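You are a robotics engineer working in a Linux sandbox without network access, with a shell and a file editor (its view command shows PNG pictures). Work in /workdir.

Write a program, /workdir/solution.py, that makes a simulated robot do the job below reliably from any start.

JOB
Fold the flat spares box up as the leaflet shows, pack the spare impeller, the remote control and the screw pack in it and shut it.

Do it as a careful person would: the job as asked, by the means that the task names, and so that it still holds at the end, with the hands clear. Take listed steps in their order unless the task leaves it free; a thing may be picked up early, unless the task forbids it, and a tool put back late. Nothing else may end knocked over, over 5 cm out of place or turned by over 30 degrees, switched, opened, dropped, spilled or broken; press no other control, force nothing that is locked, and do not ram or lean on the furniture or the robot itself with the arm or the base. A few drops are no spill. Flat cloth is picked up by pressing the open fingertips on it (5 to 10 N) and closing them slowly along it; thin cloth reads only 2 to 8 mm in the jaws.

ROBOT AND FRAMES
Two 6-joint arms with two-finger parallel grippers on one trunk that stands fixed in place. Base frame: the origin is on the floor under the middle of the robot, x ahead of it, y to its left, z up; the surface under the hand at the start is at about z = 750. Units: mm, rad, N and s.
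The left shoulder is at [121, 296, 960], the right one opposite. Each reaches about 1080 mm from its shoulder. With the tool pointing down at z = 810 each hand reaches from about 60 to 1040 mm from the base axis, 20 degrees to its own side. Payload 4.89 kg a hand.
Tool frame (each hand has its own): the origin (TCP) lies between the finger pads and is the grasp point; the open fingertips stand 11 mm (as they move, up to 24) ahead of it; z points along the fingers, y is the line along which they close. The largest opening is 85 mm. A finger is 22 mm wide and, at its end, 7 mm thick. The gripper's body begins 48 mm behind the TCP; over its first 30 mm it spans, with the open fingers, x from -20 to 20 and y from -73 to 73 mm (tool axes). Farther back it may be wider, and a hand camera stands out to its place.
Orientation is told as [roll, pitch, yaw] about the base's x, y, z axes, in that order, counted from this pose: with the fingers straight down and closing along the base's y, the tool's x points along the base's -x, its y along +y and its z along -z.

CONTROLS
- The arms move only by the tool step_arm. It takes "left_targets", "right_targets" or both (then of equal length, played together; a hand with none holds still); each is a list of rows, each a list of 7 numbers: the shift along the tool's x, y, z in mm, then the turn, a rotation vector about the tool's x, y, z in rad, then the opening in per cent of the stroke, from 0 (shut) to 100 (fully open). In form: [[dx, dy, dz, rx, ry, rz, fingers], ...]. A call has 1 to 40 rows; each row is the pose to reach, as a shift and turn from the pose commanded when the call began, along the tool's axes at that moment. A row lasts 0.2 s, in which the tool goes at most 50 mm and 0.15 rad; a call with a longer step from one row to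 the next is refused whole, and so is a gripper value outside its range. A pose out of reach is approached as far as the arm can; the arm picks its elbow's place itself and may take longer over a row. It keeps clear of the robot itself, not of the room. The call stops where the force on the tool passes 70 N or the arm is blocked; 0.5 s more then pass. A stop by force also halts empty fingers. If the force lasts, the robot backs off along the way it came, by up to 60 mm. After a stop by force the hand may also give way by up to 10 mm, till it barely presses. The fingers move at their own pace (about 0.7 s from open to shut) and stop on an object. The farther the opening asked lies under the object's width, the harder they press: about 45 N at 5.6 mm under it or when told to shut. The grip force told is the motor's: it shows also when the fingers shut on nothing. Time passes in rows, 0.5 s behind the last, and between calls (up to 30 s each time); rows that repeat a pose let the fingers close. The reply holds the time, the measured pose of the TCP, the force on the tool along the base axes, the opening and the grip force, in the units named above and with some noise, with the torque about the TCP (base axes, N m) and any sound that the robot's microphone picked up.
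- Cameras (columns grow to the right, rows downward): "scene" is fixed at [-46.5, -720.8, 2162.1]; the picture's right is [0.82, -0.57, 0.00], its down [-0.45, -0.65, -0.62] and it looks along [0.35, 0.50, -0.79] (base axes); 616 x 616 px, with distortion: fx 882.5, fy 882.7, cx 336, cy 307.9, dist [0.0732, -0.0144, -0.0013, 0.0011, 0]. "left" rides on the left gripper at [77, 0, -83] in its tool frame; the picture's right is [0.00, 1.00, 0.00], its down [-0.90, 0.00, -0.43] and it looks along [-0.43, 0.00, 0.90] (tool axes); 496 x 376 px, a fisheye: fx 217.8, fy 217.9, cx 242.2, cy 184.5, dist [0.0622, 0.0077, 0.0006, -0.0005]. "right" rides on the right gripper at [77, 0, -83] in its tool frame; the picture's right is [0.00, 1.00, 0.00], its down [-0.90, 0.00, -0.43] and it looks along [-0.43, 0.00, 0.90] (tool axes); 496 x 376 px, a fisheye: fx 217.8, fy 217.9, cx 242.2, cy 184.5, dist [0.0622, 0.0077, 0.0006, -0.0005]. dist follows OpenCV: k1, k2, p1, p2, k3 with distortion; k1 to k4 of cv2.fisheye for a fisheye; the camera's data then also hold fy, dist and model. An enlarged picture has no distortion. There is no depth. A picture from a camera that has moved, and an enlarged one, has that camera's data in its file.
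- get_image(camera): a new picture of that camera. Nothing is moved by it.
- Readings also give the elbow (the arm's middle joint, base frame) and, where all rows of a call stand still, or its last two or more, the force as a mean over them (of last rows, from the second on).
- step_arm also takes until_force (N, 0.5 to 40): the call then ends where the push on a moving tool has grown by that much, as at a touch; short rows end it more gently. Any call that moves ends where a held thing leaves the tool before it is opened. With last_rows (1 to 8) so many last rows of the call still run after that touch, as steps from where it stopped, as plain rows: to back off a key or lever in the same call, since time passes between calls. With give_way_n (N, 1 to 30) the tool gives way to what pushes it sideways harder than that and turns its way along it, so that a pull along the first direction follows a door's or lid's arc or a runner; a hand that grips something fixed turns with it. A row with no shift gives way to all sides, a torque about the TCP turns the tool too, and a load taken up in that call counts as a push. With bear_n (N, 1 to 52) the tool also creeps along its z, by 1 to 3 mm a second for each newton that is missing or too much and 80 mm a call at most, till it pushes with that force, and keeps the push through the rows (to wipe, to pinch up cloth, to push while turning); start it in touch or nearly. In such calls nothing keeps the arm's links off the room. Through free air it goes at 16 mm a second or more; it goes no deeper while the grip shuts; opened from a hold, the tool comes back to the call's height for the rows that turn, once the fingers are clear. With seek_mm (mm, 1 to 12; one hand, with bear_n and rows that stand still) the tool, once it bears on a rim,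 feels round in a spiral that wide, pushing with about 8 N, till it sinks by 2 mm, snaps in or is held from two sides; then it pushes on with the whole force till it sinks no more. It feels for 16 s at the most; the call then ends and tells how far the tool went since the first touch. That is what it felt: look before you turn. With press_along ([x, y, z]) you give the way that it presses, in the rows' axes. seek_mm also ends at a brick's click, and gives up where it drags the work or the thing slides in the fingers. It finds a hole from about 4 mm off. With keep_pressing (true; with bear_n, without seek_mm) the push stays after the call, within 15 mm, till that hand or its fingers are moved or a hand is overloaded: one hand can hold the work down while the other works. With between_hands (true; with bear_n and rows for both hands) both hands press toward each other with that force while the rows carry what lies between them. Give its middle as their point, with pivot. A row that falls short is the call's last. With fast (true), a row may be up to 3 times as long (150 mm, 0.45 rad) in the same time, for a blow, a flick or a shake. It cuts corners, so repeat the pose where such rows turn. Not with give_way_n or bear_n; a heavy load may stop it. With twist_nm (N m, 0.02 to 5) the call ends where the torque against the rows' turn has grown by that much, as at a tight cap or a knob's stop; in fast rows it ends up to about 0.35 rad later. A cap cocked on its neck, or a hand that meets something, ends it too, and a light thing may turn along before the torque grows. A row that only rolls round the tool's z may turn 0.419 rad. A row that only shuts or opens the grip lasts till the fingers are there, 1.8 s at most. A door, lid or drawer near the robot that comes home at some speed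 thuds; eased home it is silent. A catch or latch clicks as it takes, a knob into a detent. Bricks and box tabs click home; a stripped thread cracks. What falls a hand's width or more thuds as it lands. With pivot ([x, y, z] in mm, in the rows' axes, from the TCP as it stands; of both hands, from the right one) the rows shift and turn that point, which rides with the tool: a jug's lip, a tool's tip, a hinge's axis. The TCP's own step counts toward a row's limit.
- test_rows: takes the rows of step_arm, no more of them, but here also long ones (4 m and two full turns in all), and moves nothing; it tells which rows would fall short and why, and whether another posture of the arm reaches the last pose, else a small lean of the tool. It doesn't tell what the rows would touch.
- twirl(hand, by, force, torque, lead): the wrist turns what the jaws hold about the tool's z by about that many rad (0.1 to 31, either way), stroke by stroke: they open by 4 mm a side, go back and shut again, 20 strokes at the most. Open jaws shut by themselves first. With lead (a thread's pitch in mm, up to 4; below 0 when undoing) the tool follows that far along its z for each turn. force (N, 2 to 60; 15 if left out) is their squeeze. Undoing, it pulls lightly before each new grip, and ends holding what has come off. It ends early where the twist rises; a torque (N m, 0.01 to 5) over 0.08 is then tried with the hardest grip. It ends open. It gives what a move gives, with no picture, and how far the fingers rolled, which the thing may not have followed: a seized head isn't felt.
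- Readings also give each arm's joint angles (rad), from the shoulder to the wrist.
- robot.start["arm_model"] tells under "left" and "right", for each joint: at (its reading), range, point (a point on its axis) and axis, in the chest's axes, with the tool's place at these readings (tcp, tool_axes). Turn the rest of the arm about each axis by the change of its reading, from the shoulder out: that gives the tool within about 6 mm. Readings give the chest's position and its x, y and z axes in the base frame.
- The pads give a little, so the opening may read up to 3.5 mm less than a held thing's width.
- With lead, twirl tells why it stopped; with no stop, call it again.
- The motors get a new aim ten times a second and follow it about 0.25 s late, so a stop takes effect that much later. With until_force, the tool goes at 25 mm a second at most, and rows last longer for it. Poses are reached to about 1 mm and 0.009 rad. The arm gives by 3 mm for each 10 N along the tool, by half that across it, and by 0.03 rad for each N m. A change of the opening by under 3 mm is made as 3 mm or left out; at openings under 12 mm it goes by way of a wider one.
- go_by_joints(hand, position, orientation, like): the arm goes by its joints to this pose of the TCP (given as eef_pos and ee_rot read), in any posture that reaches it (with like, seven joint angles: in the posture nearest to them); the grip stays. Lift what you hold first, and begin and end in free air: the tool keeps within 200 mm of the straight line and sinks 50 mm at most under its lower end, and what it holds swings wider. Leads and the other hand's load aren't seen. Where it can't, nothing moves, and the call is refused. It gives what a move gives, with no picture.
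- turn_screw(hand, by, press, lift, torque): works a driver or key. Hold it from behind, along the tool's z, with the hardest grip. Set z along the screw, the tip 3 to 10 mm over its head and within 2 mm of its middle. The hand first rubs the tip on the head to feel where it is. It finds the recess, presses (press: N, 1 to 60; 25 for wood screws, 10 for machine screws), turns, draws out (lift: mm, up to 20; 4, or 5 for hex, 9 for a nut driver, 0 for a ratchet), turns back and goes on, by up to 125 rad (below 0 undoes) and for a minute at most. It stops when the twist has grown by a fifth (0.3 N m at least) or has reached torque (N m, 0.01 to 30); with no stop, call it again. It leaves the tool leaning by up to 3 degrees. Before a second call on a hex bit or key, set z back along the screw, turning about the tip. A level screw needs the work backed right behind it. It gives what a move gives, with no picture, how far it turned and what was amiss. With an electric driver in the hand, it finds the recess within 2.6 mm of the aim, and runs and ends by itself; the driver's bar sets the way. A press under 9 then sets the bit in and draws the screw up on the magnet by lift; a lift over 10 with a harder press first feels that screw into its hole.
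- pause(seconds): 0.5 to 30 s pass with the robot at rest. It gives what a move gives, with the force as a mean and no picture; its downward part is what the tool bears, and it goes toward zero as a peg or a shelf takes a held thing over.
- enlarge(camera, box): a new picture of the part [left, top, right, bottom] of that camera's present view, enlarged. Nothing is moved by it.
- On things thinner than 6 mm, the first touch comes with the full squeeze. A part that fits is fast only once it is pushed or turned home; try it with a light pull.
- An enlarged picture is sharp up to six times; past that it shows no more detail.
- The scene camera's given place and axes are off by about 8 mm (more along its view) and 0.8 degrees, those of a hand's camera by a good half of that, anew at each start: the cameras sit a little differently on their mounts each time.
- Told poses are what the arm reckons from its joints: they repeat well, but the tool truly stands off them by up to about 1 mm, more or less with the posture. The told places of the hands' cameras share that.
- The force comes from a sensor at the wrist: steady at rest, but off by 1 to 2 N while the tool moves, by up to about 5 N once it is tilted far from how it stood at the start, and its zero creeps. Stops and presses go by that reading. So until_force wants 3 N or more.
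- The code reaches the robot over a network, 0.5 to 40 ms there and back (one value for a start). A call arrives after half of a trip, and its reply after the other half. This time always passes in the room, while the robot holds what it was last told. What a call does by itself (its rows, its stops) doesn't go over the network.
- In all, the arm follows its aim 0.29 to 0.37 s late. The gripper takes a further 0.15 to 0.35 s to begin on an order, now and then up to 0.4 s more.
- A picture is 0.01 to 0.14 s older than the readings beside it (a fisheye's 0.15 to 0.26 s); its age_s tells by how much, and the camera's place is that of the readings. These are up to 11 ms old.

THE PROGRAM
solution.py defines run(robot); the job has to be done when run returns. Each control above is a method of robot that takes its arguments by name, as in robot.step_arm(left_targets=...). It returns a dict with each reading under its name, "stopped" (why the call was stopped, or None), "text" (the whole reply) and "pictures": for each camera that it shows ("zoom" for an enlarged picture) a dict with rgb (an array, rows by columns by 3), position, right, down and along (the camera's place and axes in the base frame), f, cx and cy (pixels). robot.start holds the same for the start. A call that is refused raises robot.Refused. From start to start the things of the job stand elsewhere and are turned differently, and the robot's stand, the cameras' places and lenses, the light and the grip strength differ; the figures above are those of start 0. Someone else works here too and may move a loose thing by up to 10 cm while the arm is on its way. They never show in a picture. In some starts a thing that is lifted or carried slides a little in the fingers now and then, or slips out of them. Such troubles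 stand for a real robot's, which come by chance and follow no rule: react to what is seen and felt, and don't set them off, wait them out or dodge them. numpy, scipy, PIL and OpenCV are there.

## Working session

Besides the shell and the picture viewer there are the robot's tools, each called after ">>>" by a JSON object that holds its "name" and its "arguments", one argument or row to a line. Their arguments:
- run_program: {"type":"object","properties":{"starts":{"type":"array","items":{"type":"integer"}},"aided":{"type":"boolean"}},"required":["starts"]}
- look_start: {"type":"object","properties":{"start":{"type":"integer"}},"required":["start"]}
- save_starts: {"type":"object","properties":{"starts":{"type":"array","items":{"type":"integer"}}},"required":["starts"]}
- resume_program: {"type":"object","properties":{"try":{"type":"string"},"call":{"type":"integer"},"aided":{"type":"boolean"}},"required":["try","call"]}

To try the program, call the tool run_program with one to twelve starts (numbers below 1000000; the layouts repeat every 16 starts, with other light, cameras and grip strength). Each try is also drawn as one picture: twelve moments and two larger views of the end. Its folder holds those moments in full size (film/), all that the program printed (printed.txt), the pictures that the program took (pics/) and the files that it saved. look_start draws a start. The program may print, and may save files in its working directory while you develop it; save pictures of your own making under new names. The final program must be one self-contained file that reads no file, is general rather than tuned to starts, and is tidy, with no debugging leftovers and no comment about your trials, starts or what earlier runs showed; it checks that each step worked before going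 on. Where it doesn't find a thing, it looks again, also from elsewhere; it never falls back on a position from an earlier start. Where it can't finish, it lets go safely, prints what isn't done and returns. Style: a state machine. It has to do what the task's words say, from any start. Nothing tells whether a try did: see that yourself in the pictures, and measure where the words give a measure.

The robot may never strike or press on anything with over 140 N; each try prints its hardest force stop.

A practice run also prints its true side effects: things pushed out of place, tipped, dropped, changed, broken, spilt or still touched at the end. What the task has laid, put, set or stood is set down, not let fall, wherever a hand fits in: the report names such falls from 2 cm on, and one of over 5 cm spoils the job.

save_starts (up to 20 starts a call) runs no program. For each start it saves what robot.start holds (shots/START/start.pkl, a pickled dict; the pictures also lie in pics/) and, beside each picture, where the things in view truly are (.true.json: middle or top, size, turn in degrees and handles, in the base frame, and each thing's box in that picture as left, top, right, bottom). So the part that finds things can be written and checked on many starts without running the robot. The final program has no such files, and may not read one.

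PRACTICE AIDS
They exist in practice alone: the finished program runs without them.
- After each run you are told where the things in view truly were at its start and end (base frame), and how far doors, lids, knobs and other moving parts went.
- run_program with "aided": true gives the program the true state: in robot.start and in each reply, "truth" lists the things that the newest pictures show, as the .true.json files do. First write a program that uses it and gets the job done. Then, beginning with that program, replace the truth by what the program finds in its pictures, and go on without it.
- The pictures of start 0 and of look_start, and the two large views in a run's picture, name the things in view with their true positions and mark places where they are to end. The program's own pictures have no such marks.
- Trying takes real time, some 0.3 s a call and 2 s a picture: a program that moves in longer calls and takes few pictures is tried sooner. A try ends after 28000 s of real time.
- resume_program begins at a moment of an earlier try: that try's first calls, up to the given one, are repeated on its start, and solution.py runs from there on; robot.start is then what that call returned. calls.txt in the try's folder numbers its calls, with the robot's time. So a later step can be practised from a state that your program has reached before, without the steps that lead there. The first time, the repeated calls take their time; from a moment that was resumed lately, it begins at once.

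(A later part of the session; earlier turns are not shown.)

View /workdir/v.png

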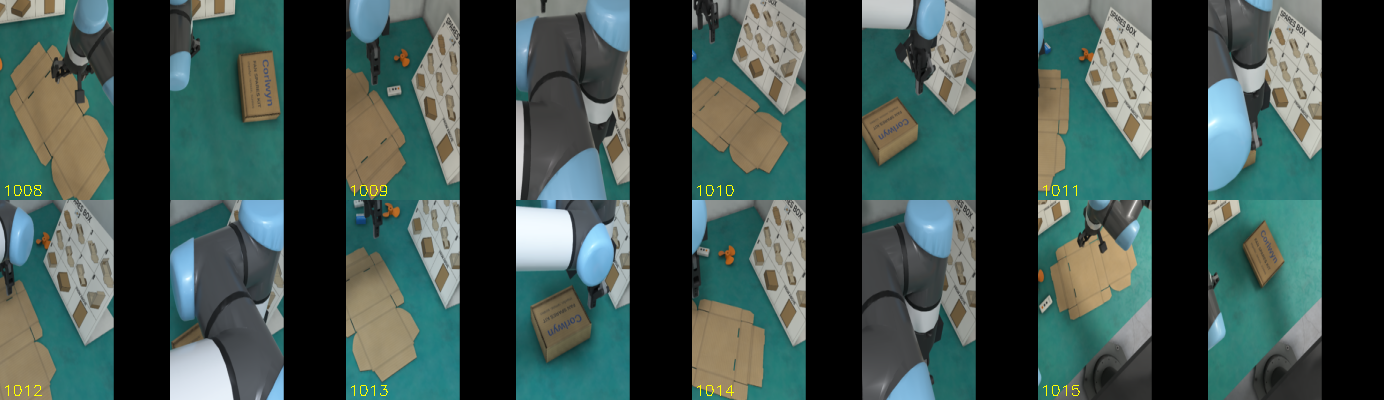

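>>> {"name": "run_program", "arguments": {
  "starts": [1016,1017,1018,1019,1020,1021,1022,1023,1024,1025,1026,1027]
}}

```text
start 1016: the program ran to its end; ended at 790 s after 417 calls; force stops 0; side effects: none; picture: runs/062_start1016/film.png
truly, at the start (base frame, mm): flat spares box middle [627.0, 75.0, 751.0], turned 96.0 degrees; spare impeller middle [747.0, 454.0, 760.0], turned -11.0 degrees; flat spares box inside top [626.0, 75.0, 753.0], turned 96.0 degrees; remote control middle [887.0, 292.0, 758.0], turned 176.0 degrees; screw pack middle [772.0, 323.0, 760.0], turned 51.0 degrees; flat spares box left back ear middle [534.0, -64.0, 751.0], turned to 0.0 degrees (shut 90.0, open 0.0); flat spares box back wall middle [520.0, 64.0, 751.0], turned to -0.0 degrees (shut 90.0, open 0.0); flat spares box left side middle [641.0, -53.0, 751.0], turned to 0.0 degrees (shut 90.0, open 0.0); flat spares box left lid wing middle [426.0, -64.0, 751.0], turned to 0.0 degrees (shut 90.0, open 0.0); flat spares box lid middle [417.0, 53.0, 751.0], turned to 0.0 degrees (shut 90.0, open 0.0); flat spares box left front ear middle [748.0, -41.0, 751.0], turned to -0.0 degrees (shut 90.0, open 0.0); flat spares box front wall middle [735.0, 86.0, 751.0], turned to -0.0 degrees (shut 90.0, open 0.0); flat spares box right back ear middle [507.0, 191.0, 751.0], turned to 0.0 degrees (shut 90.0, open 0.0); flat spares box right side middle [614.0, 202.0, 751.0], turned to 0.0 degrees (shut 90.0, open 0.0); flat spares box wall top middle [765.0, 89.0, 751.0], turned to -0.0 degrees (shut 90.0, open 0.0); flat spares box right lid wing middle [402.0, 169.0, 751.0], turned to 0.0 degrees (shut 90.0, open 0.0)
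truly, at the end (base frame, mm): flat spares box middle [620.0, -122.0, 751.0], turned 180.0 degrees; spare impeller middle [661.0, -135.0, 763.0], turned -8.0 degrees; flat spares box inside top [620.0, -123.0, 753.0], turned 180.0 degrees; remote control middle [572.0, -149.0, 761.0], turned 90.0 degrees; screw pack middle [573.0, -87.0, 763.0], turned -90.0 degrees; flat spares box back wall middle [620.0, -204.0, 778.0], turned to 87.9 degrees (shut 90.0, open 0.0); flat spares box right back ear middle [548.0, -200.0, 778.0], turned to 89.5 degrees (shut 90.0, open 0.0); flat spares box left back ear middle [692.0, -200.0, 778.0], turned to 89.5 degrees (shut 90.0, open 0.0); flat spares box lid middle [620.0, -128.0, 801.0], turned to 94.6 degrees (shut 90.0, open 0.0); flat spares box left lid wing middle [716.0, -126.0, 781.0], turned to 92.9 degrees (shut 90.0, open 0.0); flat spares box right lid wing middle [524.0, -126.0, 781.0], turned to 92.4 degrees (shut 90.0, open 0.0); flat spares box right side middle [519.0, -121.0, 778.0], turned to 89.7 degrees (shut 90.0, open 0.0); flat spares box left side middle [722.0, -122.0, 778.0], turned to 89.7 degrees (shut 90.0, open 0.0); flat spares box wall top middle [621.0, -43.0, 805.0], turned to 80.7 degrees (shut 90.0, open 0.0); flat spares box front wall middle [621.0, -40.0, 778.0], turned to 89.5 degrees (shut 90.0, open 0.0); flat spares box inner wall middle [621.0, -47.0, 780.0], turned to 98.5 degrees (shut 90.0, open 0.0)
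truly, parts that move: flat spares box left back ear turns from 90 (shut) to 0 (open) degrees: 0 at the start, -27.9 to 145.2 on the way, 89.5 at the end; flat spares box back wall turns from 90 (shut) to 0 (open) degrees: -0 at the start, -0.4 to 90.5 on the way, 87.9 at the end; flat spares box left side turns from 90 (shut) to 0 (open) degrees: 0 at the start, 0 to 146.6 on the way, 89.7 at the end; flat spares box left lid wing turns from 90 (shut) to 0 (open) degrees: 0 at the start, 0 to 157 on the way, 92.9 at the end; flat spares box lid turns from 90 (shut) to 0 (open) degrees: 0 at the start, -0.7 to 94.6 on the way, 94.6 at the end; flat spares box left front ear turns from 90 (shut) to 0 (open) degrees: -0 at the start, -27.9 to 138 on the way, 89.6 at the end; flat spares box front wall turns from 90 (shut) to 0 (open) degrees: -0 at the start, -0 to 91 on the way, 89.5 at the end; flat spares box right back ear turns from 90 (shut) to 0 (open) degrees: 0 at the start, -27.9 to 146.8 on the way, 89.5 at the end
packing the third spare: the fingers close on nothing
The box is folded, packed and shut.

start 1017: the program ran to its end; ended at 790 s after 421 calls; force stops 0; side effects: none; picture: runs/062_start1017/film.png
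truly, at the start (base frame, mm): flat spares box middle [767.0, -32.0, 751.0], turned 15.0 degrees; spare impeller middle [963.0, 375.0, 760.0], turned 120.0 degrees; flat spares box inside top [766.0, -30.0, 753.0], turned 15.0 degrees; remote control middle [704.0, 430.0, 758.0], turned 40.0 degrees; screw pack middle [992.0, 215.0, 760.0], turned 162.0 degrees; flat spares box left front ear middle [672.0, -169.0, 751.0], turned to -0.0 degrees (shut 90.0, open 0.0); flat spares box left side middle [643.0, -66.0, 751.0], turned to 0.0 degrees (shut 90.0, open 0.0); flat spares box wall top middle [804.0, -165.0, 751.0], turned to -0.0 degrees (shut 90.0, open 0.0); flat spares box front wall middle [796.0, -136.0, 751.0], turned to -0.0 degrees (shut 90.0, open 0.0); flat spares box inner wall middle [811.0, -193.0, 751.0], turned to -0.0 degrees (shut 90.0, open 0.0); flat spares box left back ear middle [615.0, 38.0, 751.0], turned to 0.0 degrees (shut 90.0, open 0.0); flat spares box left lid wing middle [596.0, 144.0, 751.0], turned to 0.0 degrees (shut 90.0, open 0.0); flat spares box lid flap middle [684.0, 267.0, 751.0], turned to 0.0 degrees (shut 90.0, open 0.0); flat spares box right front ear middle [919.0, -101.0, 751.0], turned to -0.0 degrees (shut 90.0, open 0.0); flat spares box back wall middle [738.0, 73.0, 751.0], turned to -0.0 degrees (shut 90.0, open 0.0); flat spares box right side middle [890.0, 2.0, 751.0], turned to 0.0 degrees (shut 90.0, open 0.0)
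truly, at the end (base frame, mm): flat spares box middle [634.0, -120.0, 751.0], turned 180.0 degrees; spare impeller middle [672.0, -126.0, 763.0], turned 111.0 degrees; flat spares box inside top [634.0, -122.0, 753.0], turned 180.0 degrees; remote control middle [586.0, -149.0, 761.0], turned 89.0 degrees; screw pack middle [587.0, -86.0, 763.0], turned 90.0 degrees; flat spares box back wall middle [634.0, -202.0, 778.0], turned to 89.6 degrees (shut 90.0, open 0.0); flat spares box right back ear middle [562.0, -198.0, 778.0], turned to 89.6 degrees (shut 90.0, open 0.0); flat spares box left back ear middle [706.0, -198.0, 778.0], turned to 89.6 degrees (shut 90.0, open 0.0); flat spares box lid middle [634.0, -125.0, 801.0], turned to 92.9 degrees (shut 90.0, open 0.0); flat spares box right lid wing middle [538.0, -123.0, 781.0], turned to 93.2 degrees (shut 90.0, open 0.0); flat spares box right side middle [532.0, -120.0, 778.0], turned to 89.5 degrees (shut 90.0, open 0.0); flat spares box left lid wing middle [730.0, -123.0, 781.0], turned to 93.3 degrees (shut 90.0, open 0.0); flat spares box left side middle [736.0, -120.0, 778.0], turned to 89.5 degrees (shut 90.0, open 0.0); flat spares box wall top middle [634.0, -41.0, 805.0], turned to 82.5 degrees (shut 90.0, open 0.0); flat spares box front wall middle [634.0, -38.0, 778.0], turned to 89.5 degrees (shut 90.0, open 0.0); flat spares box inner wall middle [634.0, -45.0, 779.0], turned to 96.6 degrees (shut 90.0, open 0.0)
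truly, parts that move: flat spares box left front ear turns from 90 (shut) to 0 (open) degrees: -0 at the start, -27.9 to 136.5 on the way, 89.6 at the end; flat spares box left side turns from 90 (shut) to 0 (open) degrees: 0 at the start, 0 to 146.7 on the way, 89.5 at the end; flat spares box wall top turns from 90 (shut) to 0 (open) degrees: -0 at the start, -0 to 82.5 on the way, 82.5 at the end; flat spares box front wall turns from 90 (shut) to 0 (open) degrees: -0 at the start, -0 to 91 on the way, 89.5 at the end; flat spares box inner wall turns from 90 (shut) to 0 (open) degrees: -0 at the start, -0 to 120.1 on the way, 96.6 at the end; flat spares box left back ear turns from 90 (shut) to 0 (open) degrees: 0 at the start, -27.9 to 145.9 on the way, 89.6 at the end; flat spares box left lid wing turns from 90 (shut) to 0 (open) degrees: 0 at the start, 0 to 157.7 on the way, 93.3 at the end; flat spares box lid flap turns from 90 (shut) to 0 (open) degrees: 0 at the start, 0 to 112.3 on the way, 87.2 at the end
packing the third spare: a place is out of the left hand's reach
The box is folded, packed and shut.

start 1018: the program ran to its end; ended at 776 s after 400 calls; force stops 0; side effects: none; picture: runs/062_start1018/film.png
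truly, at the start (base frame, mm): flat spares box middle [795.0, -15.0, 751.0], turned -170.0 degrees; spare impeller middle [949.0, 273.0, 760.0], turned -12.0 degrees; flat spares box inside top [795.0, -17.0, 753.0], turned -170.0 degrees; remote control middle [833.0, 383.0, 758.0], turned 155.0 degrees; screw pack middle [711.0, 285.0, 760.0], turned -92.0 degrees; flat spares box right side middle [669.0, -38.0, 751.0], turned to 0.0 degrees (shut 90.0, open 0.0); flat spares box right back ear middle [688.0, -144.0, 751.0], turned to 0.0 degrees (shut 90.0, open 0.0); flat spares box inner wall middle [765.0, 150.0, 751.0], turned to -0.0 degrees (shut 90.0, open 0.0); flat spares box wall top middle [770.0, 121.0, 751.0], turned to -0.0 degrees (shut 90.0, open 0.0); flat spares box right front ear middle [650.0, 68.0, 751.0], turned to -0.0 degrees (shut 90.0, open 0.0); flat spares box right lid wing middle [718.0, -247.0, 751.0], turned to 0.0 degrees (shut 90.0, open 0.0); flat spares box front wall middle [775.0, 92.0, 751.0], turned to -0.0 degrees (shut 90.0, open 0.0); flat spares box back wall middle [814.0, -121.0, 751.0], turned to -0.0 degrees (shut 90.0, open 0.0)
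truly, at the end (base frame, mm): flat spares box middle [633.0, -121.0, 751.0], turned -179.0 degrees; spare impeller middle [673.0, -134.0, 763.0], turned -7.0 degrees; flat spares box inside top [633.0, -123.0, 753.0], turned -179.0 degrees; remote control middle [588.0, -150.0, 761.0], turned 91.0 degrees; screw pack middle [584.0, -86.0, 763.0], turned 92.0 degrees; flat spares box back wall middle [634.0, -203.0, 778.0], turned to 89.7 degrees (shut 90.0, open 0.0); flat spares box right back ear middle [562.0, -201.0, 778.0], turned to 89.6 degrees (shut 90.0, open 0.0); flat spares box left back ear middle [706.0, -198.0, 778.0], turned to 90.0 degrees (shut 90.0, open 0.0); flat spares box lid middle [633.0, -127.0, 801.0], turned to 92.7 degrees (shut 90.0, open 0.0); flat spares box right lid wing middle [537.0, -126.0, 781.0], turned to 92.7 degrees (shut 90.0, open 0.0); flat spares box right side middle [531.0, -123.0, 778.0], turned to 89.5 degrees (shut 90.0, open 0.0); flat spares box left lid wing middle [729.0, -123.0, 781.0], turned to 92.7 degrees (shut 90.0, open 0.0); flat spares box left side middle [734.0, -120.0, 778.0], turned to 89.5 degrees (shut 90.0, open 0.0); flat spares box wall top middle [631.0, -43.0, 805.0], turned to 81.1 degrees (shut 90.0, open 0.0); flat spares box front wall middle [631.0, -40.0, 778.0], turned to 89.5 degrees (shut 90.0, open 0.0); flat spares box inner wall middle [631.0, -47.0, 779.0], turned to 98.0 degrees (shut 90.0, open 0.0)
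truly, parts that move: flat spares box right side turns from 90 (shut) to 0 (open) degrees: 0 at the start, 0 to 147.4 on the way, 89.5 at the end; flat spares box right back ear turns from 90 (shut) to 0 (open) degrees: 0 at the start, -30.2 to 145 on the way, 89.6 at the end; flat spares box inner wall turns from 90 (shut) to 0 (open) degrees: -0 at the start, -0 to 118.8 on the way, 98 at the end; flat spares box wall top turns from 90 (shut) to 0 (open) degrees: -0 at the start, -0 to 81.2 on the way, 81.1 at the end; flat spares box right front ear turns from 90 (shut) to 0 (open) degrees: -0 at the start, -30.3 to 137.5 on the way, 89.6 at the end; flat spares box right lid wing turns from 90 (shut) to 0 (open) degrees: 0 at the start, 0 to 156.5 on the way, 92.7 at the end; flat spares box front wall turns from 90 (shut) to 0 (open) degrees: -0 at the start, -0 to 90.9 on the way, 89.5 at the end; flat spares box back wall turns from 90 (shut) to 0 (open) degrees: -0 at the start, -0.2 to 90.5 on the way, 89.7 at the end
packing a second spare: the fingers close on nothing
The box is folded, packed and shut.

start 1019: the program ran to its end; ended at 816 s after 414 calls; force stops 0; side effects: none; picture: runs/062_start1019/film.png
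truly, at the start (base frame, mm): flat spares box middle [781.0, 3.0, 751.0], turned 11.0 degrees; spare impeller middle [993.0, 388.0, 760.0], turned -90.0 degrees; flat spares box inside top [781.0, 4.0, 753.0], turned 11.0 degrees; remote control middle [828.0, 405.0, 758.0], turned -61.0 degrees; screw pack middle [748.0, 423.0, 760.0], turned 88.0 degrees; flat spares box left side middle [655.0, -22.0, 751.0], turned to 0.0 degrees (shut 90.0, open 0.0); flat spares box left front ear middle [676.0, -128.0, 751.0], turned to -0.0 degrees (shut 90.0, open 0.0); flat spares box left back ear middle [635.0, 84.0, 751.0], turned to 0.0 degrees (shut 90.0, open 0.0); flat spares box front wall middle [802.0, -104.0, 751.0], turned to -0.0 degrees (shut 90.0, open 0.0); flat spares box wall top middle [808.0, -133.0, 751.0], turned to -0.0 degrees (shut 90.0, open 0.0); flat spares box inner wall middle [813.0, -162.0, 751.0], turned to -0.0 degrees (shut 90.0, open 0.0); flat spares box back wall middle [760.0, 109.0, 751.0], turned to -0.0 degrees (shut 90.0, open 0.0); flat spares box left lid wing middle [625.0, 191.0, 751.0], turned to 0.0 degrees (shut 90.0, open 0.0); flat spares box lid flap middle [722.0, 307.0, 751.0], turned to 0.0 degrees (shut 90.0, open 0.0); flat spares box right side middle [907.0, 27.0, 751.0], turned to 0.0 degrees (shut 90.0, open 0.0); flat spares box right front ear middle [927.0, -78.0, 751.0], turned to -0.0 degrees (shut 90.0, open 0.0)
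truly, at the end (base frame, mm): flat spares box middle [636.0, -120.0, 751.0], turned 180.0 degrees; spare impeller middle [668.0, -133.0, 763.0], turned -131.0 degrees; flat spares box inside top [636.0, -122.0, 753.0], turned 180.0 degrees; remote control middle [586.0, -148.0, 761.0], turned -90.0 degrees; screw pack middle [594.0, -86.0, 763.0], turned -89.0 degrees; flat spares box back wall middle [636.0, -202.0, 778.0], turned to 89.5 degrees (shut 90.0, open 0.0); flat spares box right back ear middle [563.0, -198.0, 778.0], turned to 89.6 degrees (shut 90.0, open 0.0); flat spares box left back ear middle [708.0, -199.0, 778.0], turned to 89.6 degrees (shut 90.0, open 0.0); flat spares box lid middle [636.0, -126.0, 801.0], turned to 93.0 degrees (shut 90.0, open 0.0); flat spares box right lid wing middle [540.0, -123.0, 781.0], turned to 92.6 degrees (shut 90.0, open 0.0); flat spares box right side middle [534.0, -120.0, 778.0], turned to 89.5 degrees (shut 90.0, open 0.0); flat spares box left lid wing middle [732.0, -123.0, 781.0], turned to 93.1 degrees (shut 90.0, open 0.0); flat spares box left side middle [738.0, -120.0, 778.0], turned to 89.5 degrees (shut 90.0, open 0.0); flat spares box wall top middle [636.0, -42.0, 805.0], turned to 80.4 degrees (shut 90.0, open 0.0); flat spares box front wall middle [636.0, -38.0, 778.0], turned to 89.5 degrees (shut 90.0, open 0.0); flat spares box inner wall middle [636.0, -45.0, 780.0], turned to 98.7 degrees (shut 90.0, open 0.0)
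truly, parts that move: flat spares box left side turns from 90 (shut) to 0 (open) degrees: 0 at the start, 0 to 146 on the way, 89.5 at the end; flat spares box left front ear turns from 90 (shut) to 0 (open) degrees: -0 at the start, -27.2 to 136.4 on the way, 89.6 at the end; flat spares box left back ear turns from 90 (shut) to 0 (open) degrees: 0 at the start, -27.2 to 146.1 on the way, 89.6 at the end; flat spares box front wall turns from 90 (shut) to 0 (open) degrees: -0 at the start, -0 to 91.1 on the way, 89.5 at the end; flat spares box wall top turns from 90 (shut) to 0 (open) degrees: -0 at the start, -0 to 80.4 on the way, 80.4 at the end; flat spares box inner wall turns from 90 (shut) to 0 (open) degrees: -0 at the start, -0 to 119.2 on the way, 98.7 at the end; flat spares box back wall turns from 90 (shut) to 0 (open) degrees: -0 at the start, -0.2 to 90.5 on the way, 89.5 at the end; flat spares box left lid wing turns from 90 (shut) to 0 (open) degrees: 0 at the start, 0 to 157.4 on the way, 93.1 at the end
packing the third spare: the screw pack has slipped out
The box is folded, packed and shut.

start 1020: the program ran to its end; ended at 730 s after 371 calls; force stops 0; side effects: none; picture: runs/062_start1020/film.png
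truly, at the start (base frame, mm): flat spares box middle [703.0, 118.0, 751.0], turned 163.0 degrees; spare impeller middle [870.0, 381.0, 760.0], turned -134.0 degrees; flat spares box inside top [702.0, 117.0, 753.0], turned 163.0 degrees; remote control middle [653.0, 388.0, 758.0], turned -5.0 degrees; screw pack middle [747.0, 459.0, 760.0], turned -8.0 degrees; flat spares box right front ear middle [612.0, 258.0, 751.0], turned to -0.0 degrees (shut 90.0, open 0.0); flat spares box right back ear middle [549.0, 53.0, 751.0], turned to 0.0 degrees (shut 90.0, open 0.0); flat spares box right lid wing middle [528.0, -53.0, 751.0], turned to 0.0 degrees (shut 90.0, open 0.0); flat spares box right side middle [580.0, 155.0, 751.0], turned to 0.0 degrees (shut 90.0, open 0.0); flat spares box lid middle [642.0, -84.0, 751.0], turned to 0.0 degrees (shut 90.0, open 0.0); flat spares box back wall middle [671.0, 15.0, 751.0], turned to -0.0 degrees (shut 90.0, open 0.0); flat spares box inner wall middle [751.0, 279.0, 751.0], turned to -0.0 degrees (shut 90.0, open 0.0); flat spares box wall top middle [743.0, 251.0, 751.0], turned to -0.0 degrees (shut 90.0, open 0.0); flat spares box front wall middle [734.0, 222.0, 751.0], turned to -0.0 degrees (shut 90.0, open 0.0); flat spares box lid flap middle [613.0, -178.0, 751.0], turned to 0.0 degrees (shut 90.0, open 0.0)
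truly, at the end (base frame, mm): flat spares box middle [625.0, -121.0, 751.0], turned 180.0 degrees; spare impeller middle [657.0, -134.0, 763.0], turned -129.0 degrees; flat spares box inside top [625.0, -123.0, 753.0], turned 180.0 degrees; remote control middle [578.0, -150.0, 761.0], turned -91.0 degrees; screw pack middle [579.0, -87.0, 763.0], turned -91.0 degrees; flat spares box back wall middle [624.0, -203.0, 778.0], turned to 89.5 degrees (shut 90.0, open 0.0); flat spares box right back ear middle [552.0, -199.0, 778.0], turned to 89.6 degrees (shut 90.0, open 0.0); flat spares box left back ear middle [697.0, -200.0, 778.0], turned to 89.6 degrees (shut 90.0, open 0.0); flat spares box lid middle [625.0, -127.0, 803.0], turned to 91.2 degrees (shut 90.0, open 0.0); flat spares box right lid wing middle [529.0, -123.0, 783.0], turned to 92.8 degrees (shut 90.0, open 0.0); flat spares box left lid wing middle [721.0, -124.0, 783.0], turned to 93.0 degrees (shut 90.0, open 0.0); flat spares box right side middle [523.0, -121.0, 778.0], turned to 89.3 degrees (shut 90.0, open 0.0); flat spares box left side middle [727.0, -122.0, 778.0], turned to 89.3 degrees (shut 90.0, open 0.0); flat spares box wall top middle [625.0, -43.0, 805.0], turned to 80.3 degrees (shut 90.0, open 0.0); flat spares box front wall middle [625.0, -39.0, 778.0], turned to 89.5 degrees (shut 90.0, open 0.0); flat spares box inner wall middle [625.0, -47.0, 780.0], turned to 98.8 degrees (shut 90.0, open 0.0)
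truly, parts that move: flat spares box right front ear turns from 90 (shut) to 0 (open) degrees: -0 at the start, -27.9 to 136.7 on the way, 89.6 at the end; flat spares box right back ear turns from 90 (shut) to 0 (open) degrees: 0 at the start, -27.9 to 145.6 on the way, 89.6 at the end; flat spares box right lid wing turns from 90 (shut) to 0 (open) degrees: 0 at the start, 0 to 156.9 on the way, 92.8 at the end; flat spares box right side turns from 90 (shut) to 0 (open) degrees: 0 at the start, 0 to 146.8 on the way, 89.3 at the end; flat spares box lid turns from 90 (shut) to 0 (open) degrees: 0 at the start, -0.6 to 91.2 on the way, 91.2 at the end; flat spares box back wall turns from 90 (shut) to 0 (open) degrees: -0 at the start, -0.2 to 90.5 on the way, 89.5 at the end; flat spares box inner wall turns from 90 (shut) to 0 (open) degrees: -0 at the start, -0 to 117.9 on the way, 98.8 at the end; flat spares box wall top turns from 90 (shut) to 0 (open) degrees: -0 at the start, -0 to 80.3 on the way, 80.3 at the end
The box is folded, packed and shut.

start 1021: the program ran to its end; ended at 776 s after 399 calls; force stops 0; side effects: none; picture: runs/062_start1021/film.png
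truly, at the start (base frame, mm): flat spares box middle [784.0, -36.0, 751.0], turned 180.0 degrees; spare impeller middle [833.0, 272.0, 760.0], turned -56.0 degrees; flat spares box inside top [784.0, -38.0, 753.0], turned 180.0 degrees; remote control middle [679.0, 456.0, 758.0], turned -7.0 degrees; screw pack middle [710.0, 286.0, 760.0], turned 72.0 degrees; flat spares box right back ear middle [656.0, -144.0, 751.0], turned to 0.0 degrees (shut 90.0, open 0.0); flat spares box right lid wing middle [667.0, -251.0, 751.0], turned to 0.0 degrees (shut 90.0, open 0.0); flat spares box right side middle [656.0, -36.0, 751.0], turned to 0.0 degrees (shut 90.0, open 0.0); flat spares box back wall middle [784.0, -145.0, 751.0], turned to -0.0 degrees (shut 90.0, open 0.0); flat spares box right front ear middle [656.0, 71.0, 751.0], turned to -0.0 degrees (shut 90.0, open 0.0); flat spares box lid middle [784.0, -248.0, 751.0], turned to 0.0 degrees (shut 90.0, open 0.0); flat spares box inner wall middle [784.0, 131.0, 751.0], turned to -0.0 degrees (shut 90.0, open 0.0); flat spares box wall top middle [784.0, 102.0, 751.0], turned to -0.0 degrees (shut 90.0, open 0.0); flat spares box lid flap middle [784.0, -346.0, 751.0], turned to 0.0 degrees (shut 90.0, open 0.0)
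truly, at the end (base frame, mm): flat spares box middle [639.0, -121.0, 751.0], turned 180.0 degrees; spare impeller middle [671.0, -134.0, 763.0], turned -132.0 degrees; flat spares box inside top [639.0, -123.0, 753.0], turned 180.0 degrees; remote control middle [589.0, -150.0, 761.0], turned -91.0 degrees; screw pack middle [591.0, -87.0, 763.0], turned -90.0 degrees; flat spares box back wall middle [639.0, -203.0, 778.0], turned to 90.0 degrees (shut 90.0, open 0.0); flat spares box right back ear middle [567.0, -199.0, 778.0], turned to 89.6 degrees (shut 90.0, open 0.0); flat spares box left back ear middle [711.0, -200.0, 778.0], turned to 89.6 degrees (shut 90.0, open 0.0); flat spares box lid middle [639.0, -126.0, 802.0], turned to 91.9 degrees (shut 90.0, open 0.0); flat spares box right lid wing middle [543.0, -123.0, 782.0], turned to 92.7 degrees (shut 90.0, open 0.0); flat spares box right side middle [538.0, -121.0, 778.0], turned to 89.4 degrees (shut 90.0, open 0.0); flat spares box left lid wing middle [735.0, -124.0, 782.0], turned to 93.7 degrees (shut 90.0, open 0.0); flat spares box left side middle [741.0, -122.0, 778.0], turned to 89.4 degrees (shut 90.0, open 0.0); flat spares box wall top middle [640.0, -43.0, 805.0], turned to 80.7 degrees (shut 90.0, open 0.0); flat spares box front wall middle [640.0, -39.0, 778.0], turned to 89.5 degrees (shut 90.0, open 0.0); flat spares box inner wall middle [640.0, -46.0, 780.0], turned to 98.4 degrees (shut 90.0, open 0.0)
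truly, parts that move: flat spares box right back ear turns from 90 (shut) to 0 (open) degrees: 0 at the start, -27.9 to 142.9 on the way, 89.6 at the end; flat spares box right lid wing turns from 90 (shut) to 0 (open) degrees: 0 at the start, 0 to 156.6 on the way, 92.7 at the end; flat spares box right side turns from 90 (shut) to 0 (open) degrees: 0 at the start, 0 to 146.7 on the way, 89.4 at the end; flat spares box back wall turns from 90 (shut) to 0 (open) degrees: -0 at the start, -0.1 to 90.5 on the way, 90 at the end; flat spares box right front ear turns from 90 (shut) to 0 (open) degrees: -0 at the start, -27.9 to 138.7 on the way, 89.6 at the end; flat spares box lid turns from 90 (shut) to 0 (open) degrees: 0 at the start, -0.7 to 91.9 on the way, 91.9 at the end; flat spares box inner wall turns from 90 (shut) to 0 (open) degrees: -0 at the start, -0 to 119.3 on the way, 98.4 at the end; flat spares box wall top turns from 90 (shut) to 0 (open) degrees: -0 at the start, -0.1 to 80.7 on the way, 80.7 at the end
packing the third spare: the fingers close on nothing
The box is folded, packed and shut.

start 1022: the program ran to its end; ended at 725 s after 374 calls; force stops 0; side effects: none; picture: runs/062_start1022/film.png
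truly, at the start (base frame, mm): flat spares box middle [647.0, -46.0, 751.0], turned 49.0 degrees; spare impeller middle [872.0, 394.0, 760.0], turned -166.0 degrees; flat spares box inside top [645.0, -45.0, 753.0], turned 49.0 degrees; remote control middle [647.0, 287.0, 758.0], turned -173.0 degrees; screw pack middle [784.0, 235.0, 760.0], turned -6.0 degrees; flat spares box left side middle [563.0, -143.0, 751.0], turned to 0.0 degrees (shut 90.0, open 0.0); flat spares box left front ear middle [645.0, -213.0, 751.0], turned to -0.0 degrees (shut 90.0, open 0.0); flat spares box front wall middle [729.0, -117.0, 751.0], turned to -0.0 degrees (shut 90.0, open 0.0); flat spares box wall top middle [752.0, -136.0, 751.0], turned to -0.0 degrees (shut 90.0, open 0.0); flat spares box left back ear middle [482.0, -73.0, 751.0], turned to 0.0 degrees (shut 90.0, open 0.0); flat spares box back wall middle [564.0, 24.0, 751.0], turned to -0.0 degrees (shut 90.0, open 0.0); flat spares box inner wall middle [774.0, -155.0, 751.0], turned to -0.0 degrees (shut 90.0, open 0.0); flat spares box right side middle [730.0, 51.0, 751.0], turned to 0.0 degrees (shut 90.0, open 0.0); flat spares box right front ear middle [812.0, -19.0, 751.0], turned to -0.0 degrees (shut 90.0, open 0.0); flat spares box right back ear middle [648.0, 121.0, 751.0], turned to 0.0 degrees (shut 90.0, open 0.0); flat spares box left lid wing middle [407.0, 4.0, 751.0], turned to 0.0 degrees (shut 90.0, open 0.0)
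truly, at the end (base frame, mm): flat spares box middle [637.0, -117.0, 751.0], turned 178.0 degrees; spare impeller middle [675.0, -123.0, 763.0], turned 109.0 degrees; flat spares box inside top [637.0, -119.0, 753.0], turned 178.0 degrees; remote control middle [588.0, -143.0, 761.0], turned -92.0 degrees; screw pack middle [590.0, -81.0, 763.0], turned -92.0 degrees; flat spares box back wall middle [634.0, -198.0, 778.0], turned to 90.0 degrees (shut 90.0, open 0.0); flat spares box right back ear middle [562.0, -193.0, 778.0], turned to 89.6 degrees (shut 90.0, open 0.0); flat spares box left back ear middle [707.0, -197.0, 778.0], turned to 89.6 degrees (shut 90.0, open 0.0); flat spares box lid middle [637.0, -122.0, 802.0], turned to 91.8 degrees (shut 90.0, open 0.0); flat spares box right lid wing middle [541.0, -116.0, 782.0], turned to 93.0 degrees (shut 90.0, open 0.0); flat spares box right side middle [535.0, -114.0, 778.0], turned to 89.4 degrees (shut 90.0, open 0.0); flat spares box left lid wing middle [733.0, -122.0, 782.0], turned to 92.4 degrees (shut 90.0, open 0.0); flat spares box left side middle [739.0, -120.0, 778.0], turned to 89.4 degrees (shut 90.0, open 0.0); flat spares box wall top middle [639.0, -38.0, 805.0], turned to 80.3 degrees (shut 90.0, open 0.0); flat spares box front wall middle [639.0, -35.0, 778.0], turned to 89.5 degrees (shut 90.0, open 0.0); flat spares box inner wall middle [639.0, -42.0, 780.0], turned to 98.8 degrees (shut 90.0, open 0.0)
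truly, parts that move: flat spares box left side turns from 90 (shut) to 0 (open) degrees: 0 at the start, 0 to 146.7 on the way, 89.4 at the end; flat spares box left front ear turns from 90 (shut) to 0 (open) degrees: -0 at the start, -27.9 to 134 on the way, 89.6 at the end; flat spares box front wall turns from 90 (shut) to 0 (open) degrees: -0 at the start, -0 to 91.1 on the way, 89.5 at the end; flat spares box wall top turns from 90 (shut) to 0 (open) degrees: -0 at the start, -0 to 80.3 on the way, 80.3 at the end; flat spares box left back ear turns from 90 (shut) to 0 (open) degrees: 0 at the start, -27.9 to 144.6 on the way, 89.6 at the end; flat spares box back wall turns from 90 (shut) to 0 (open) degrees: -0 at the start, -0.2 to 90.5 on the way, 90 at the end; flat spares box inner wall turns from 90 (shut) to 0 (open) degrees: -0 at the start, -0 to 116.8 on the way, 98.8 at the end; flat spares box right side turns from 90 (shut) to 0 (open) degrees: 0 at the start, 0 to 146.7 on the way, 89.4 at the end
The box is folded, packed and shut.

start 1023: the program ran to its end; ended at 738 s after 372 calls; force stops 0; side effects: none; picture: runs/062_start1023/film.png
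truly, at the start (base frame, mm): flat spares box middle [672.0, 69.0, 751.0], turned -151.0 degrees; spare impeller middle [935.0, 407.0, 760.0], turned 98.0 degrees; flat spares box inside top [673.0, 68.0, 753.0], turned -151.0 degrees; remote control middle [647.0, 400.0, 758.0], turned -175.0 degrees; screw pack middle [741.0, 401.0, 760.0], turned -88.0 degrees; flat spares box right side middle [560.0, 7.0, 751.0], turned to 0.0 degrees (shut 90.0, open 0.0); flat spares box right back ear middle [612.0, -87.0, 751.0], turned to 0.0 degrees (shut 90.0, open 0.0); flat spares box right front ear middle [508.0, 101.0, 751.0], turned to -0.0 degrees (shut 90.0, open 0.0); flat spares box inner wall middle [591.0, 216.0, 751.0], turned to -0.0 degrees (shut 90.0, open 0.0); flat spares box back wall middle [724.0, -26.0, 751.0], turned to -0.0 degrees (shut 90.0, open 0.0); flat spares box front wall middle [620.0, 164.0, 751.0], turned to -0.0 degrees (shut 90.0, open 0.0); flat spares box wall top middle [605.0, 190.0, 751.0], turned to -0.0 degrees (shut 90.0, open 0.0); flat spares box right lid wing middle [673.0, -176.0, 751.0], turned to 0.0 degrees (shut 90.0, open 0.0); flat spares box lid middle [774.0, -116.0, 751.0], turned to 0.0 degrees (shut 90.0, open 0.0); flat spares box left front ear middle [732.0, 225.0, 751.0], turned to -0.0 degrees (shut 90.0, open 0.0); flat spares box left side middle [784.0, 131.0, 751.0], turned to 0.0 degrees (shut 90.0, open 0.0)
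truly, at the end (base frame, mm): flat spares box middle [633.0, -121.0, 751.0], turned 180.0 degrees; spare impeller middle [673.0, -134.0, 763.0], turned -9.0 degrees; flat spares box inside top [633.0, -123.0, 753.0], turned 180.0 degrees; remote control middle [584.0, -149.0, 761.0], turned -90.0 degrees; screw pack middle [586.0, -87.0, 763.0], turned -89.0 degrees; flat spares box back wall middle [633.0, -203.0, 778.0], turned to 89.5 degrees (shut 90.0, open 0.0); flat spares box right back ear middle [560.0, -199.0, 778.0], turned to 89.6 degrees (shut 90.0, open 0.0); flat spares box left back ear middle [705.0, -200.0, 778.0], turned to 89.6 degrees (shut 90.0, open 0.0); flat spares box lid middle [633.0, -127.0, 801.0], turned to 93.0 degrees (shut 90.0, open 0.0); flat spares box right lid wing middle [537.0, -124.0, 781.0], turned to 93.1 degrees (shut 90.0, open 0.0); flat spares box right side middle [531.0, -121.0, 778.0], turned to 89.5 degrees (shut 90.0, open 0.0); flat spares box left lid wing middle [729.0, -124.0, 781.0], turned to 92.3 degrees (shut 90.0, open 0.0); flat spares box left side middle [735.0, -121.0, 778.0], turned to 89.5 degrees (shut 90.0, open 0.0); flat spares box wall top middle [633.0, -43.0, 805.0], turned to 80.3 degrees (shut 90.0, open 0.0); flat spares box front wall middle [633.0, -39.0, 778.0], turned to 89.5 degrees (shut 90.0, open 0.0); flat spares box inner wall middle [633.0, -46.0, 780.0], turned to 98.9 degrees (shut 90.0, open 0.0)
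truly, parts that move: flat spares box right side turns from 90 (shut) to 0 (open) degrees: 0 at the start, 0 to 148.2 on the way, 89.5 at the end; flat spares box right back ear turns from 90 (shut) to 0 (open) degrees: 0 at the start, -33.7 to 146.7 on the way, 89.6 at the end; flat spares box right front ear turns from 90 (shut) to 0 (open) degrees: -0 at the start, -33.7 to 137.3 on the way, 89.6 at the end; flat spares box inner wall turns from 90 (shut) to 0 (open) degrees: -0 at the start, -0 to 117.1 on the way, 98.9 at the end; flat spares box back wall turns from 90 (shut) to 0 (open) degrees: -0 at the start, -0.3 to 90.5 on the way, 89.5 at the end; flat spares box front wall turns from 90 (shut) to 0 (open) degrees: -0 at the start, -0 to 90.9 on the way, 89.5 at the end; flat spares box wall top turns from 90 (shut) to 0 (open) degrees: -0 at the start, -0 to 80.3 on the way, 80.3 at the end; flat spares box right lid wing turns from 90 (shut) to 0 (open) degrees: 0 at the start, 0 to 157.3 on the way, 93.1 at the end
The box is folded, packed and shut.

start 1024: the program ran to its end; ended at 721 s after 374 calls; force stops 0; side effects: none; picture: runs/062_start1024/film.png
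truly, at the start (base frame, mm): flat spares box middle [593.0, 72.0, 751.0], turned 125.0 degrees; spare impeller middle [717.0, 354.0, 760.0], turned 172.0 degrees; flat spares box inside top [592.0, 71.0, 753.0], turned 125.0 degrees; remote control middle [781.0, 533.0, 758.0], turned 59.0 degrees; screw pack middle [572.0, 396.0, 760.0], turned -139.0 degrees; flat spares box left back ear middle [578.0, -94.0, 751.0], turned to 0.0 degrees (shut 90.0, open 0.0); flat spares box back wall middle [504.0, 11.0, 751.0], turned to -0.0 degrees (shut 90.0, open 0.0); flat spares box left side middle [666.0, -33.0, 751.0], turned to 0.0 degrees (shut 90.0, open 0.0); flat spares box left lid wing middle [484.0, -146.0, 751.0], turned to 0.0 degrees (shut 90.0, open 0.0); flat spares box lid middle [419.0, -48.0, 751.0], turned to 0.0 degrees (shut 90.0, open 0.0); flat spares box right back ear middle [432.0, 116.0, 751.0], turned to 0.0 degrees (shut 90.0, open 0.0); flat spares box left front ear middle [754.0, 28.0, 751.0], turned to -0.0 degrees (shut 90.0, open 0.0); flat spares box front wall middle [682.0, 134.0, 751.0], turned to -0.0 degrees (shut 90.0, open 0.0); flat spares box right side middle [520.0, 178.0, 751.0], turned to 0.0 degrees (shut 90.0, open 0.0); flat spares box right lid wing middle [350.0, 47.0, 751.0], turned to 0.0 degrees (shut 90.0, open 0.0); flat spares box lid flap middle [338.0, -104.0, 751.0], turned to 0.0 degrees (shut 90.0, open 0.0)
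truly, at the end (base frame, mm): flat spares box middle [620.0, -120.0, 751.0], turned -180.0 degrees; spare impeller middle [657.0, -128.0, 763.0], turned 111.0 degrees; flat spares box inside top [620.0, -121.0, 753.0], turned -180.0 degrees; remote control middle [569.0, -147.0, 761.0], turned 90.0 degrees; screw pack middle [573.0, -86.0, 763.0], turned 90.0 degrees; flat spares box back wall middle [620.0, -202.0, 778.0], turned to 89.0 degrees (shut 90.0, open 0.0); flat spares box right back ear middle [548.0, -198.0, 778.0], turned to 89.5 degrees (shut 90.0, open 0.0); flat spares box left back ear middle [693.0, -198.0, 778.0], turned to 89.5 degrees (shut 90.0, open 0.0); flat spares box lid middle [620.0, -126.0, 801.0], turned to 93.5 degrees (shut 90.0, open 0.0); flat spares box right lid wing middle [524.0, -123.0, 781.0], turned to 93.0 degrees (shut 90.0, open 0.0); flat spares box left lid wing middle [716.0, -123.0, 781.0], turned to 92.6 degrees (shut 90.0, open 0.0); flat spares box right side middle [519.0, -120.0, 778.0], turned to 89.6 degrees (shut 90.0, open 0.0); flat spares box left side middle [722.0, -119.0, 778.0], turned to 89.6 degrees (shut 90.0, open 0.0); flat spares box wall top middle [620.0, -41.0, 805.0], turned to 80.3 degrees (shut 90.0, open 0.0); flat spares box front wall middle [620.0, -38.0, 778.0], turned to 89.5 degrees (shut 90.0, open 0.0); flat spares box inner wall middle [620.0, -45.0, 780.0], turned to 98.8 degrees (shut 90.0, open 0.0)
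truly, parts that move: flat spares box left back ear turns from 90 (shut) to 0 (open) degrees: 0 at the start, -27.7 to 145.5 on the way, 89.5 at the end; flat spares box back wall turns from 90 (shut) to 0 (open) degrees: -0 at the start, -0.2 to 90.5 on the way, 89 at the end; flat spares box left side turns from 90 (shut) to 0 (open) degrees: 0 at the start, 0 to 146.2 on the way, 89.6 at the end; flat spares box left lid wing turns from 90 (shut) to 0 (open) degrees: 0 at the start, 0 to 156.6 on the way, 92.6 at the end; flat spares box lid turns from 90 (shut) to 0 (open) degrees: 0 at the start, -0.6 to 93.5 on the way, 93.5 at the end; flat spares box right back ear turns from 90 (shut) to 0 (open) degrees: 0 at the start, -28.8 to 146.5 on the way, 89.5 at the end; flat spares box left front ear turns from 90 (shut) to 0 (open) degrees: -0 at the start, -27.7 to 137.5 on the way, 89.6 at the end; flat spares box front wall turns from 90 (shut) to 0 (open) degrees: -0 at the start, -0 to 91 on the way, 89.5 at the end
The box is folded, packed and shut.

start 1025: the program ran to its end; ended at 735 s after 374 calls; force stops 0; side effects: none; picture: runs/062_start1025/film.png
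truly, at the start (base frame, mm): flat spares box middle [530.0, -34.0, 751.0], turned 23.0 degrees; spare impeller middle [832.0, 288.0, 760.0], turned 40.0 degrees; flat spares box inside top [529.0, -33.0, 753.0], turned 23.0 degrees; remote control middle [722.0, 115.0, 758.0], turned -94.0 degrees; screw pack middle [656.0, 328.0, 760.0], turned 76.0 degrees; flat spares box front wall middle [572.0, -134.0, 751.0], turned to -0.0 degrees (shut 90.0, open 0.0); flat spares box wall top middle [584.0, -161.0, 751.0], turned to -0.0 degrees (shut 90.0, open 0.0); flat spares box inner wall middle [596.0, -188.0, 751.0], turned to -0.0 degrees (shut 90.0, open 0.0); flat spares box lid flap middle [408.0, 251.0, 751.0], turned to 0.0 degrees (shut 90.0, open 0.0); flat spares box left front ear middle [454.0, -183.0, 751.0], turned to -0.0 degrees (shut 90.0, open 0.0); flat spares box left side middle [412.0, -85.0, 751.0], turned to 0.0 degrees (shut 90.0, open 0.0); flat spares box right front ear middle [690.0, -83.0, 751.0], turned to -0.0 degrees (shut 90.0, open 0.0); flat spares box right lid wing middle [553.0, 209.0, 751.0], turned to 0.0 degrees (shut 90.0, open 0.0); flat spares box lid middle [447.0, 160.0, 751.0], turned to 0.0 degrees (shut 90.0, open 0.0); flat spares box right side middle [647.0, 16.0, 751.0], turned to 0.0 degrees (shut 90.0, open 0.0); flat spares box back wall middle [487.0, 65.0, 751.0], turned to -0.0 degrees (shut 90.0, open 0.0)
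truly, at the end (base frame, mm): flat spares box middle [637.0, -116.0, 751.0], turned 178.0 degrees; spare impeller middle [676.0, -132.0, 763.0], turned -12.0 degrees; flat spares box inside top [636.0, -118.0, 753.0], turned 178.0 degrees; remote control middle [587.0, -143.0, 761.0], turned -92.0 degrees; screw pack middle [590.0, -82.0, 763.0], turned -91.0 degrees; flat spares box back wall middle [634.0, -198.0, 778.0], turned to 89.9 degrees (shut 90.0, open 0.0); flat spares box right back ear middle [561.0, -192.0, 778.0], turned to 89.6 degrees (shut 90.0, open 0.0); flat spares box left back ear middle [706.0, -197.0, 778.0], turned to 89.6 degrees (shut 90.0, open 0.0); flat spares box lid middle [636.0, -121.0, 802.0], turned to 91.5 degrees (shut 90.0, open 0.0); flat spares box right lid wing middle [541.0, -115.0, 782.0], turned to 92.8 degrees (shut 90.0, open 0.0); flat spares box left lid wing middle [732.0, -122.0, 782.0], turned to 92.6 degrees (shut 90.0, open 0.0); flat spares box right side middle [535.0, -113.0, 778.0], turned to 89.4 degrees (shut 90.0, open 0.0); flat spares box wall top middle [639.0, -38.0, 805.0], turned to 81.0 degrees (shut 90.0, open 0.0); flat spares box left side middle [738.0, -120.0, 778.0], turned to 89.4 degrees (shut 90.0, open 0.0); flat spares box front wall middle [639.0, -35.0, 778.0], turned to 89.5 degrees (shut 90.0, open 0.0); flat spares box inner wall middle [639.0, -42.0, 780.0], turned to 98.2 degrees (shut 90.0, open 0.0)
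truly, parts that move: flat spares box front wall turns from 90 (shut) to 0 (open) degrees: -0 at the start, -0 to 91.1 on the way, 89.5 at the end; flat spares box wall top turns from 90 (shut) to 0 (open) degrees: -0 at the start, -0 to 81 on the way, 81 at the end; flat spares box inner wall turns from 90 (shut) to 0 (open) degrees: -0 at the start, -0 to 119 on the way, 98.2 at the end; flat spares box lid flap turns from 90 (shut) to 0 (open) degrees: 0 at the start, 0 to 111.9 on the way, 88.7 at the end; flat spares box left front ear turns from 90 (shut) to 0 (open) degrees: -0 at the start, -27.4 to 136.7 on the way, 89.6 at the end; flat spares box left side turns from 90 (shut) to 0 (open) degrees: 0 at the start, 0 to 146.1 on the way, 89.4 at the end; flat spares box right front ear turns from 90 (shut) to 0 (open) degrees: -0 at the start, -27.9 to 137.5 on the way, 89.6 at the end; flat spares box right lid wing turns from 90 (shut) to 0 (open) degrees: 0 at the start, 0 to 156.9 on the way, 92.8 at the end
The box is folded, packed and shut.

start 1026: the program ran to its end; ended at 730 s after 377 calls; force stops 0; side effects: none; picture: runs/062_start1026/film.png
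truly, at the start (base frame, mm): flat spares box middle [711.0, -19.0, 751.0], turned -164.0 degrees; spare impeller middle [626.0, 356.0, 760.0], turned 143.0 degrees; flat spares box inside top [712.0, -20.0, 753.0], turned -164.0 degrees; remote control middle [637.0, 214.0, 758.0], turned 163.0 degrees; screw pack middle [753.0, 363.0, 760.0], turned -90.0 degrees; flat spares box right side middle [588.0, -54.0, 751.0], turned to 0.0 degrees (shut 90.0, open 0.0); flat spares box right back ear middle [617.0, -157.0, 751.0], turned to 0.0 degrees (shut 90.0, open 0.0); flat spares box right front ear middle [559.0, 50.0, 751.0], turned to -0.0 degrees (shut 90.0, open 0.0); flat spares box back wall middle [741.0, -123.0, 751.0], turned to -0.0 degrees (shut 90.0, open 0.0); flat spares box right lid wing middle [657.0, -257.0, 751.0], turned to 0.0 degrees (shut 90.0, open 0.0); flat spares box front wall middle [682.0, 86.0, 751.0], turned to -0.0 degrees (shut 90.0, open 0.0); flat spares box inner wall middle [665.0, 142.0, 751.0], turned to -0.0 degrees (shut 90.0, open 0.0); flat spares box wall top middle [673.0, 114.0, 751.0], turned to -0.0 degrees (shut 90.0, open 0.0); flat spares box lid middle [769.0, -222.0, 751.0], turned to 0.0 degrees (shut 90.0, open 0.0); flat spares box left side middle [834.0, 16.0, 751.0], turned to 0.0 degrees (shut 90.0, open 0.0); flat spares box left back ear middle [864.0, -87.0, 751.0], turned to 0.0 degrees (shut 90.0, open 0.0)
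truly, at the end (base frame, mm): flat spares box middle [635.0, -122.0, 751.0], turned 180.0 degrees; spare impeller middle [675.0, -128.0, 763.0], turned 109.0 degrees; flat spares box inside top [635.0, -123.0, 753.0], turned 180.0 degrees; remote control middle [586.0, -148.0, 761.0], turned 89.0 degrees; screw pack middle [589.0, -88.0, 763.0], turned -91.0 degrees; flat spares box back wall middle [634.0, -204.0, 778.0], turned to 89.0 degrees (shut 90.0, open 0.0); flat spares box right back ear middle [562.0, -200.0, 778.0], turned to 89.6 degrees (shut 90.0, open 0.0); flat spares box left back ear middle [706.0, -200.0, 778.0], turned to 89.6 degrees (shut 90.0, open 0.0); flat spares box lid middle [635.0, -127.0, 801.0], turned to 93.4 degrees (shut 90.0, open 0.0); flat spares box right lid wing middle [539.0, -124.0, 781.0], turned to 93.2 degrees (shut 90.0, open 0.0); flat spares box right side middle [533.0, -121.0, 778.0], turned to 89.6 degrees (shut 90.0, open 0.0); flat spares box left lid wing middle [731.0, -125.0, 781.0], turned to 92.4 degrees (shut 90.0, open 0.0); flat spares box left side middle [736.0, -122.0, 778.0], turned to 89.6 degrees (shut 90.0, open 0.0); flat spares box wall top middle [635.0, -43.0, 805.0], turned to 80.5 degrees (shut 90.0, open 0.0); flat spares box front wall middle [635.0, -40.0, 778.0], turned to 89.5 degrees (shut 90.0, open 0.0); flat spares box inner wall middle [635.0, -47.0, 780.0], turned to 98.7 degrees (shut 90.0, open 0.0)
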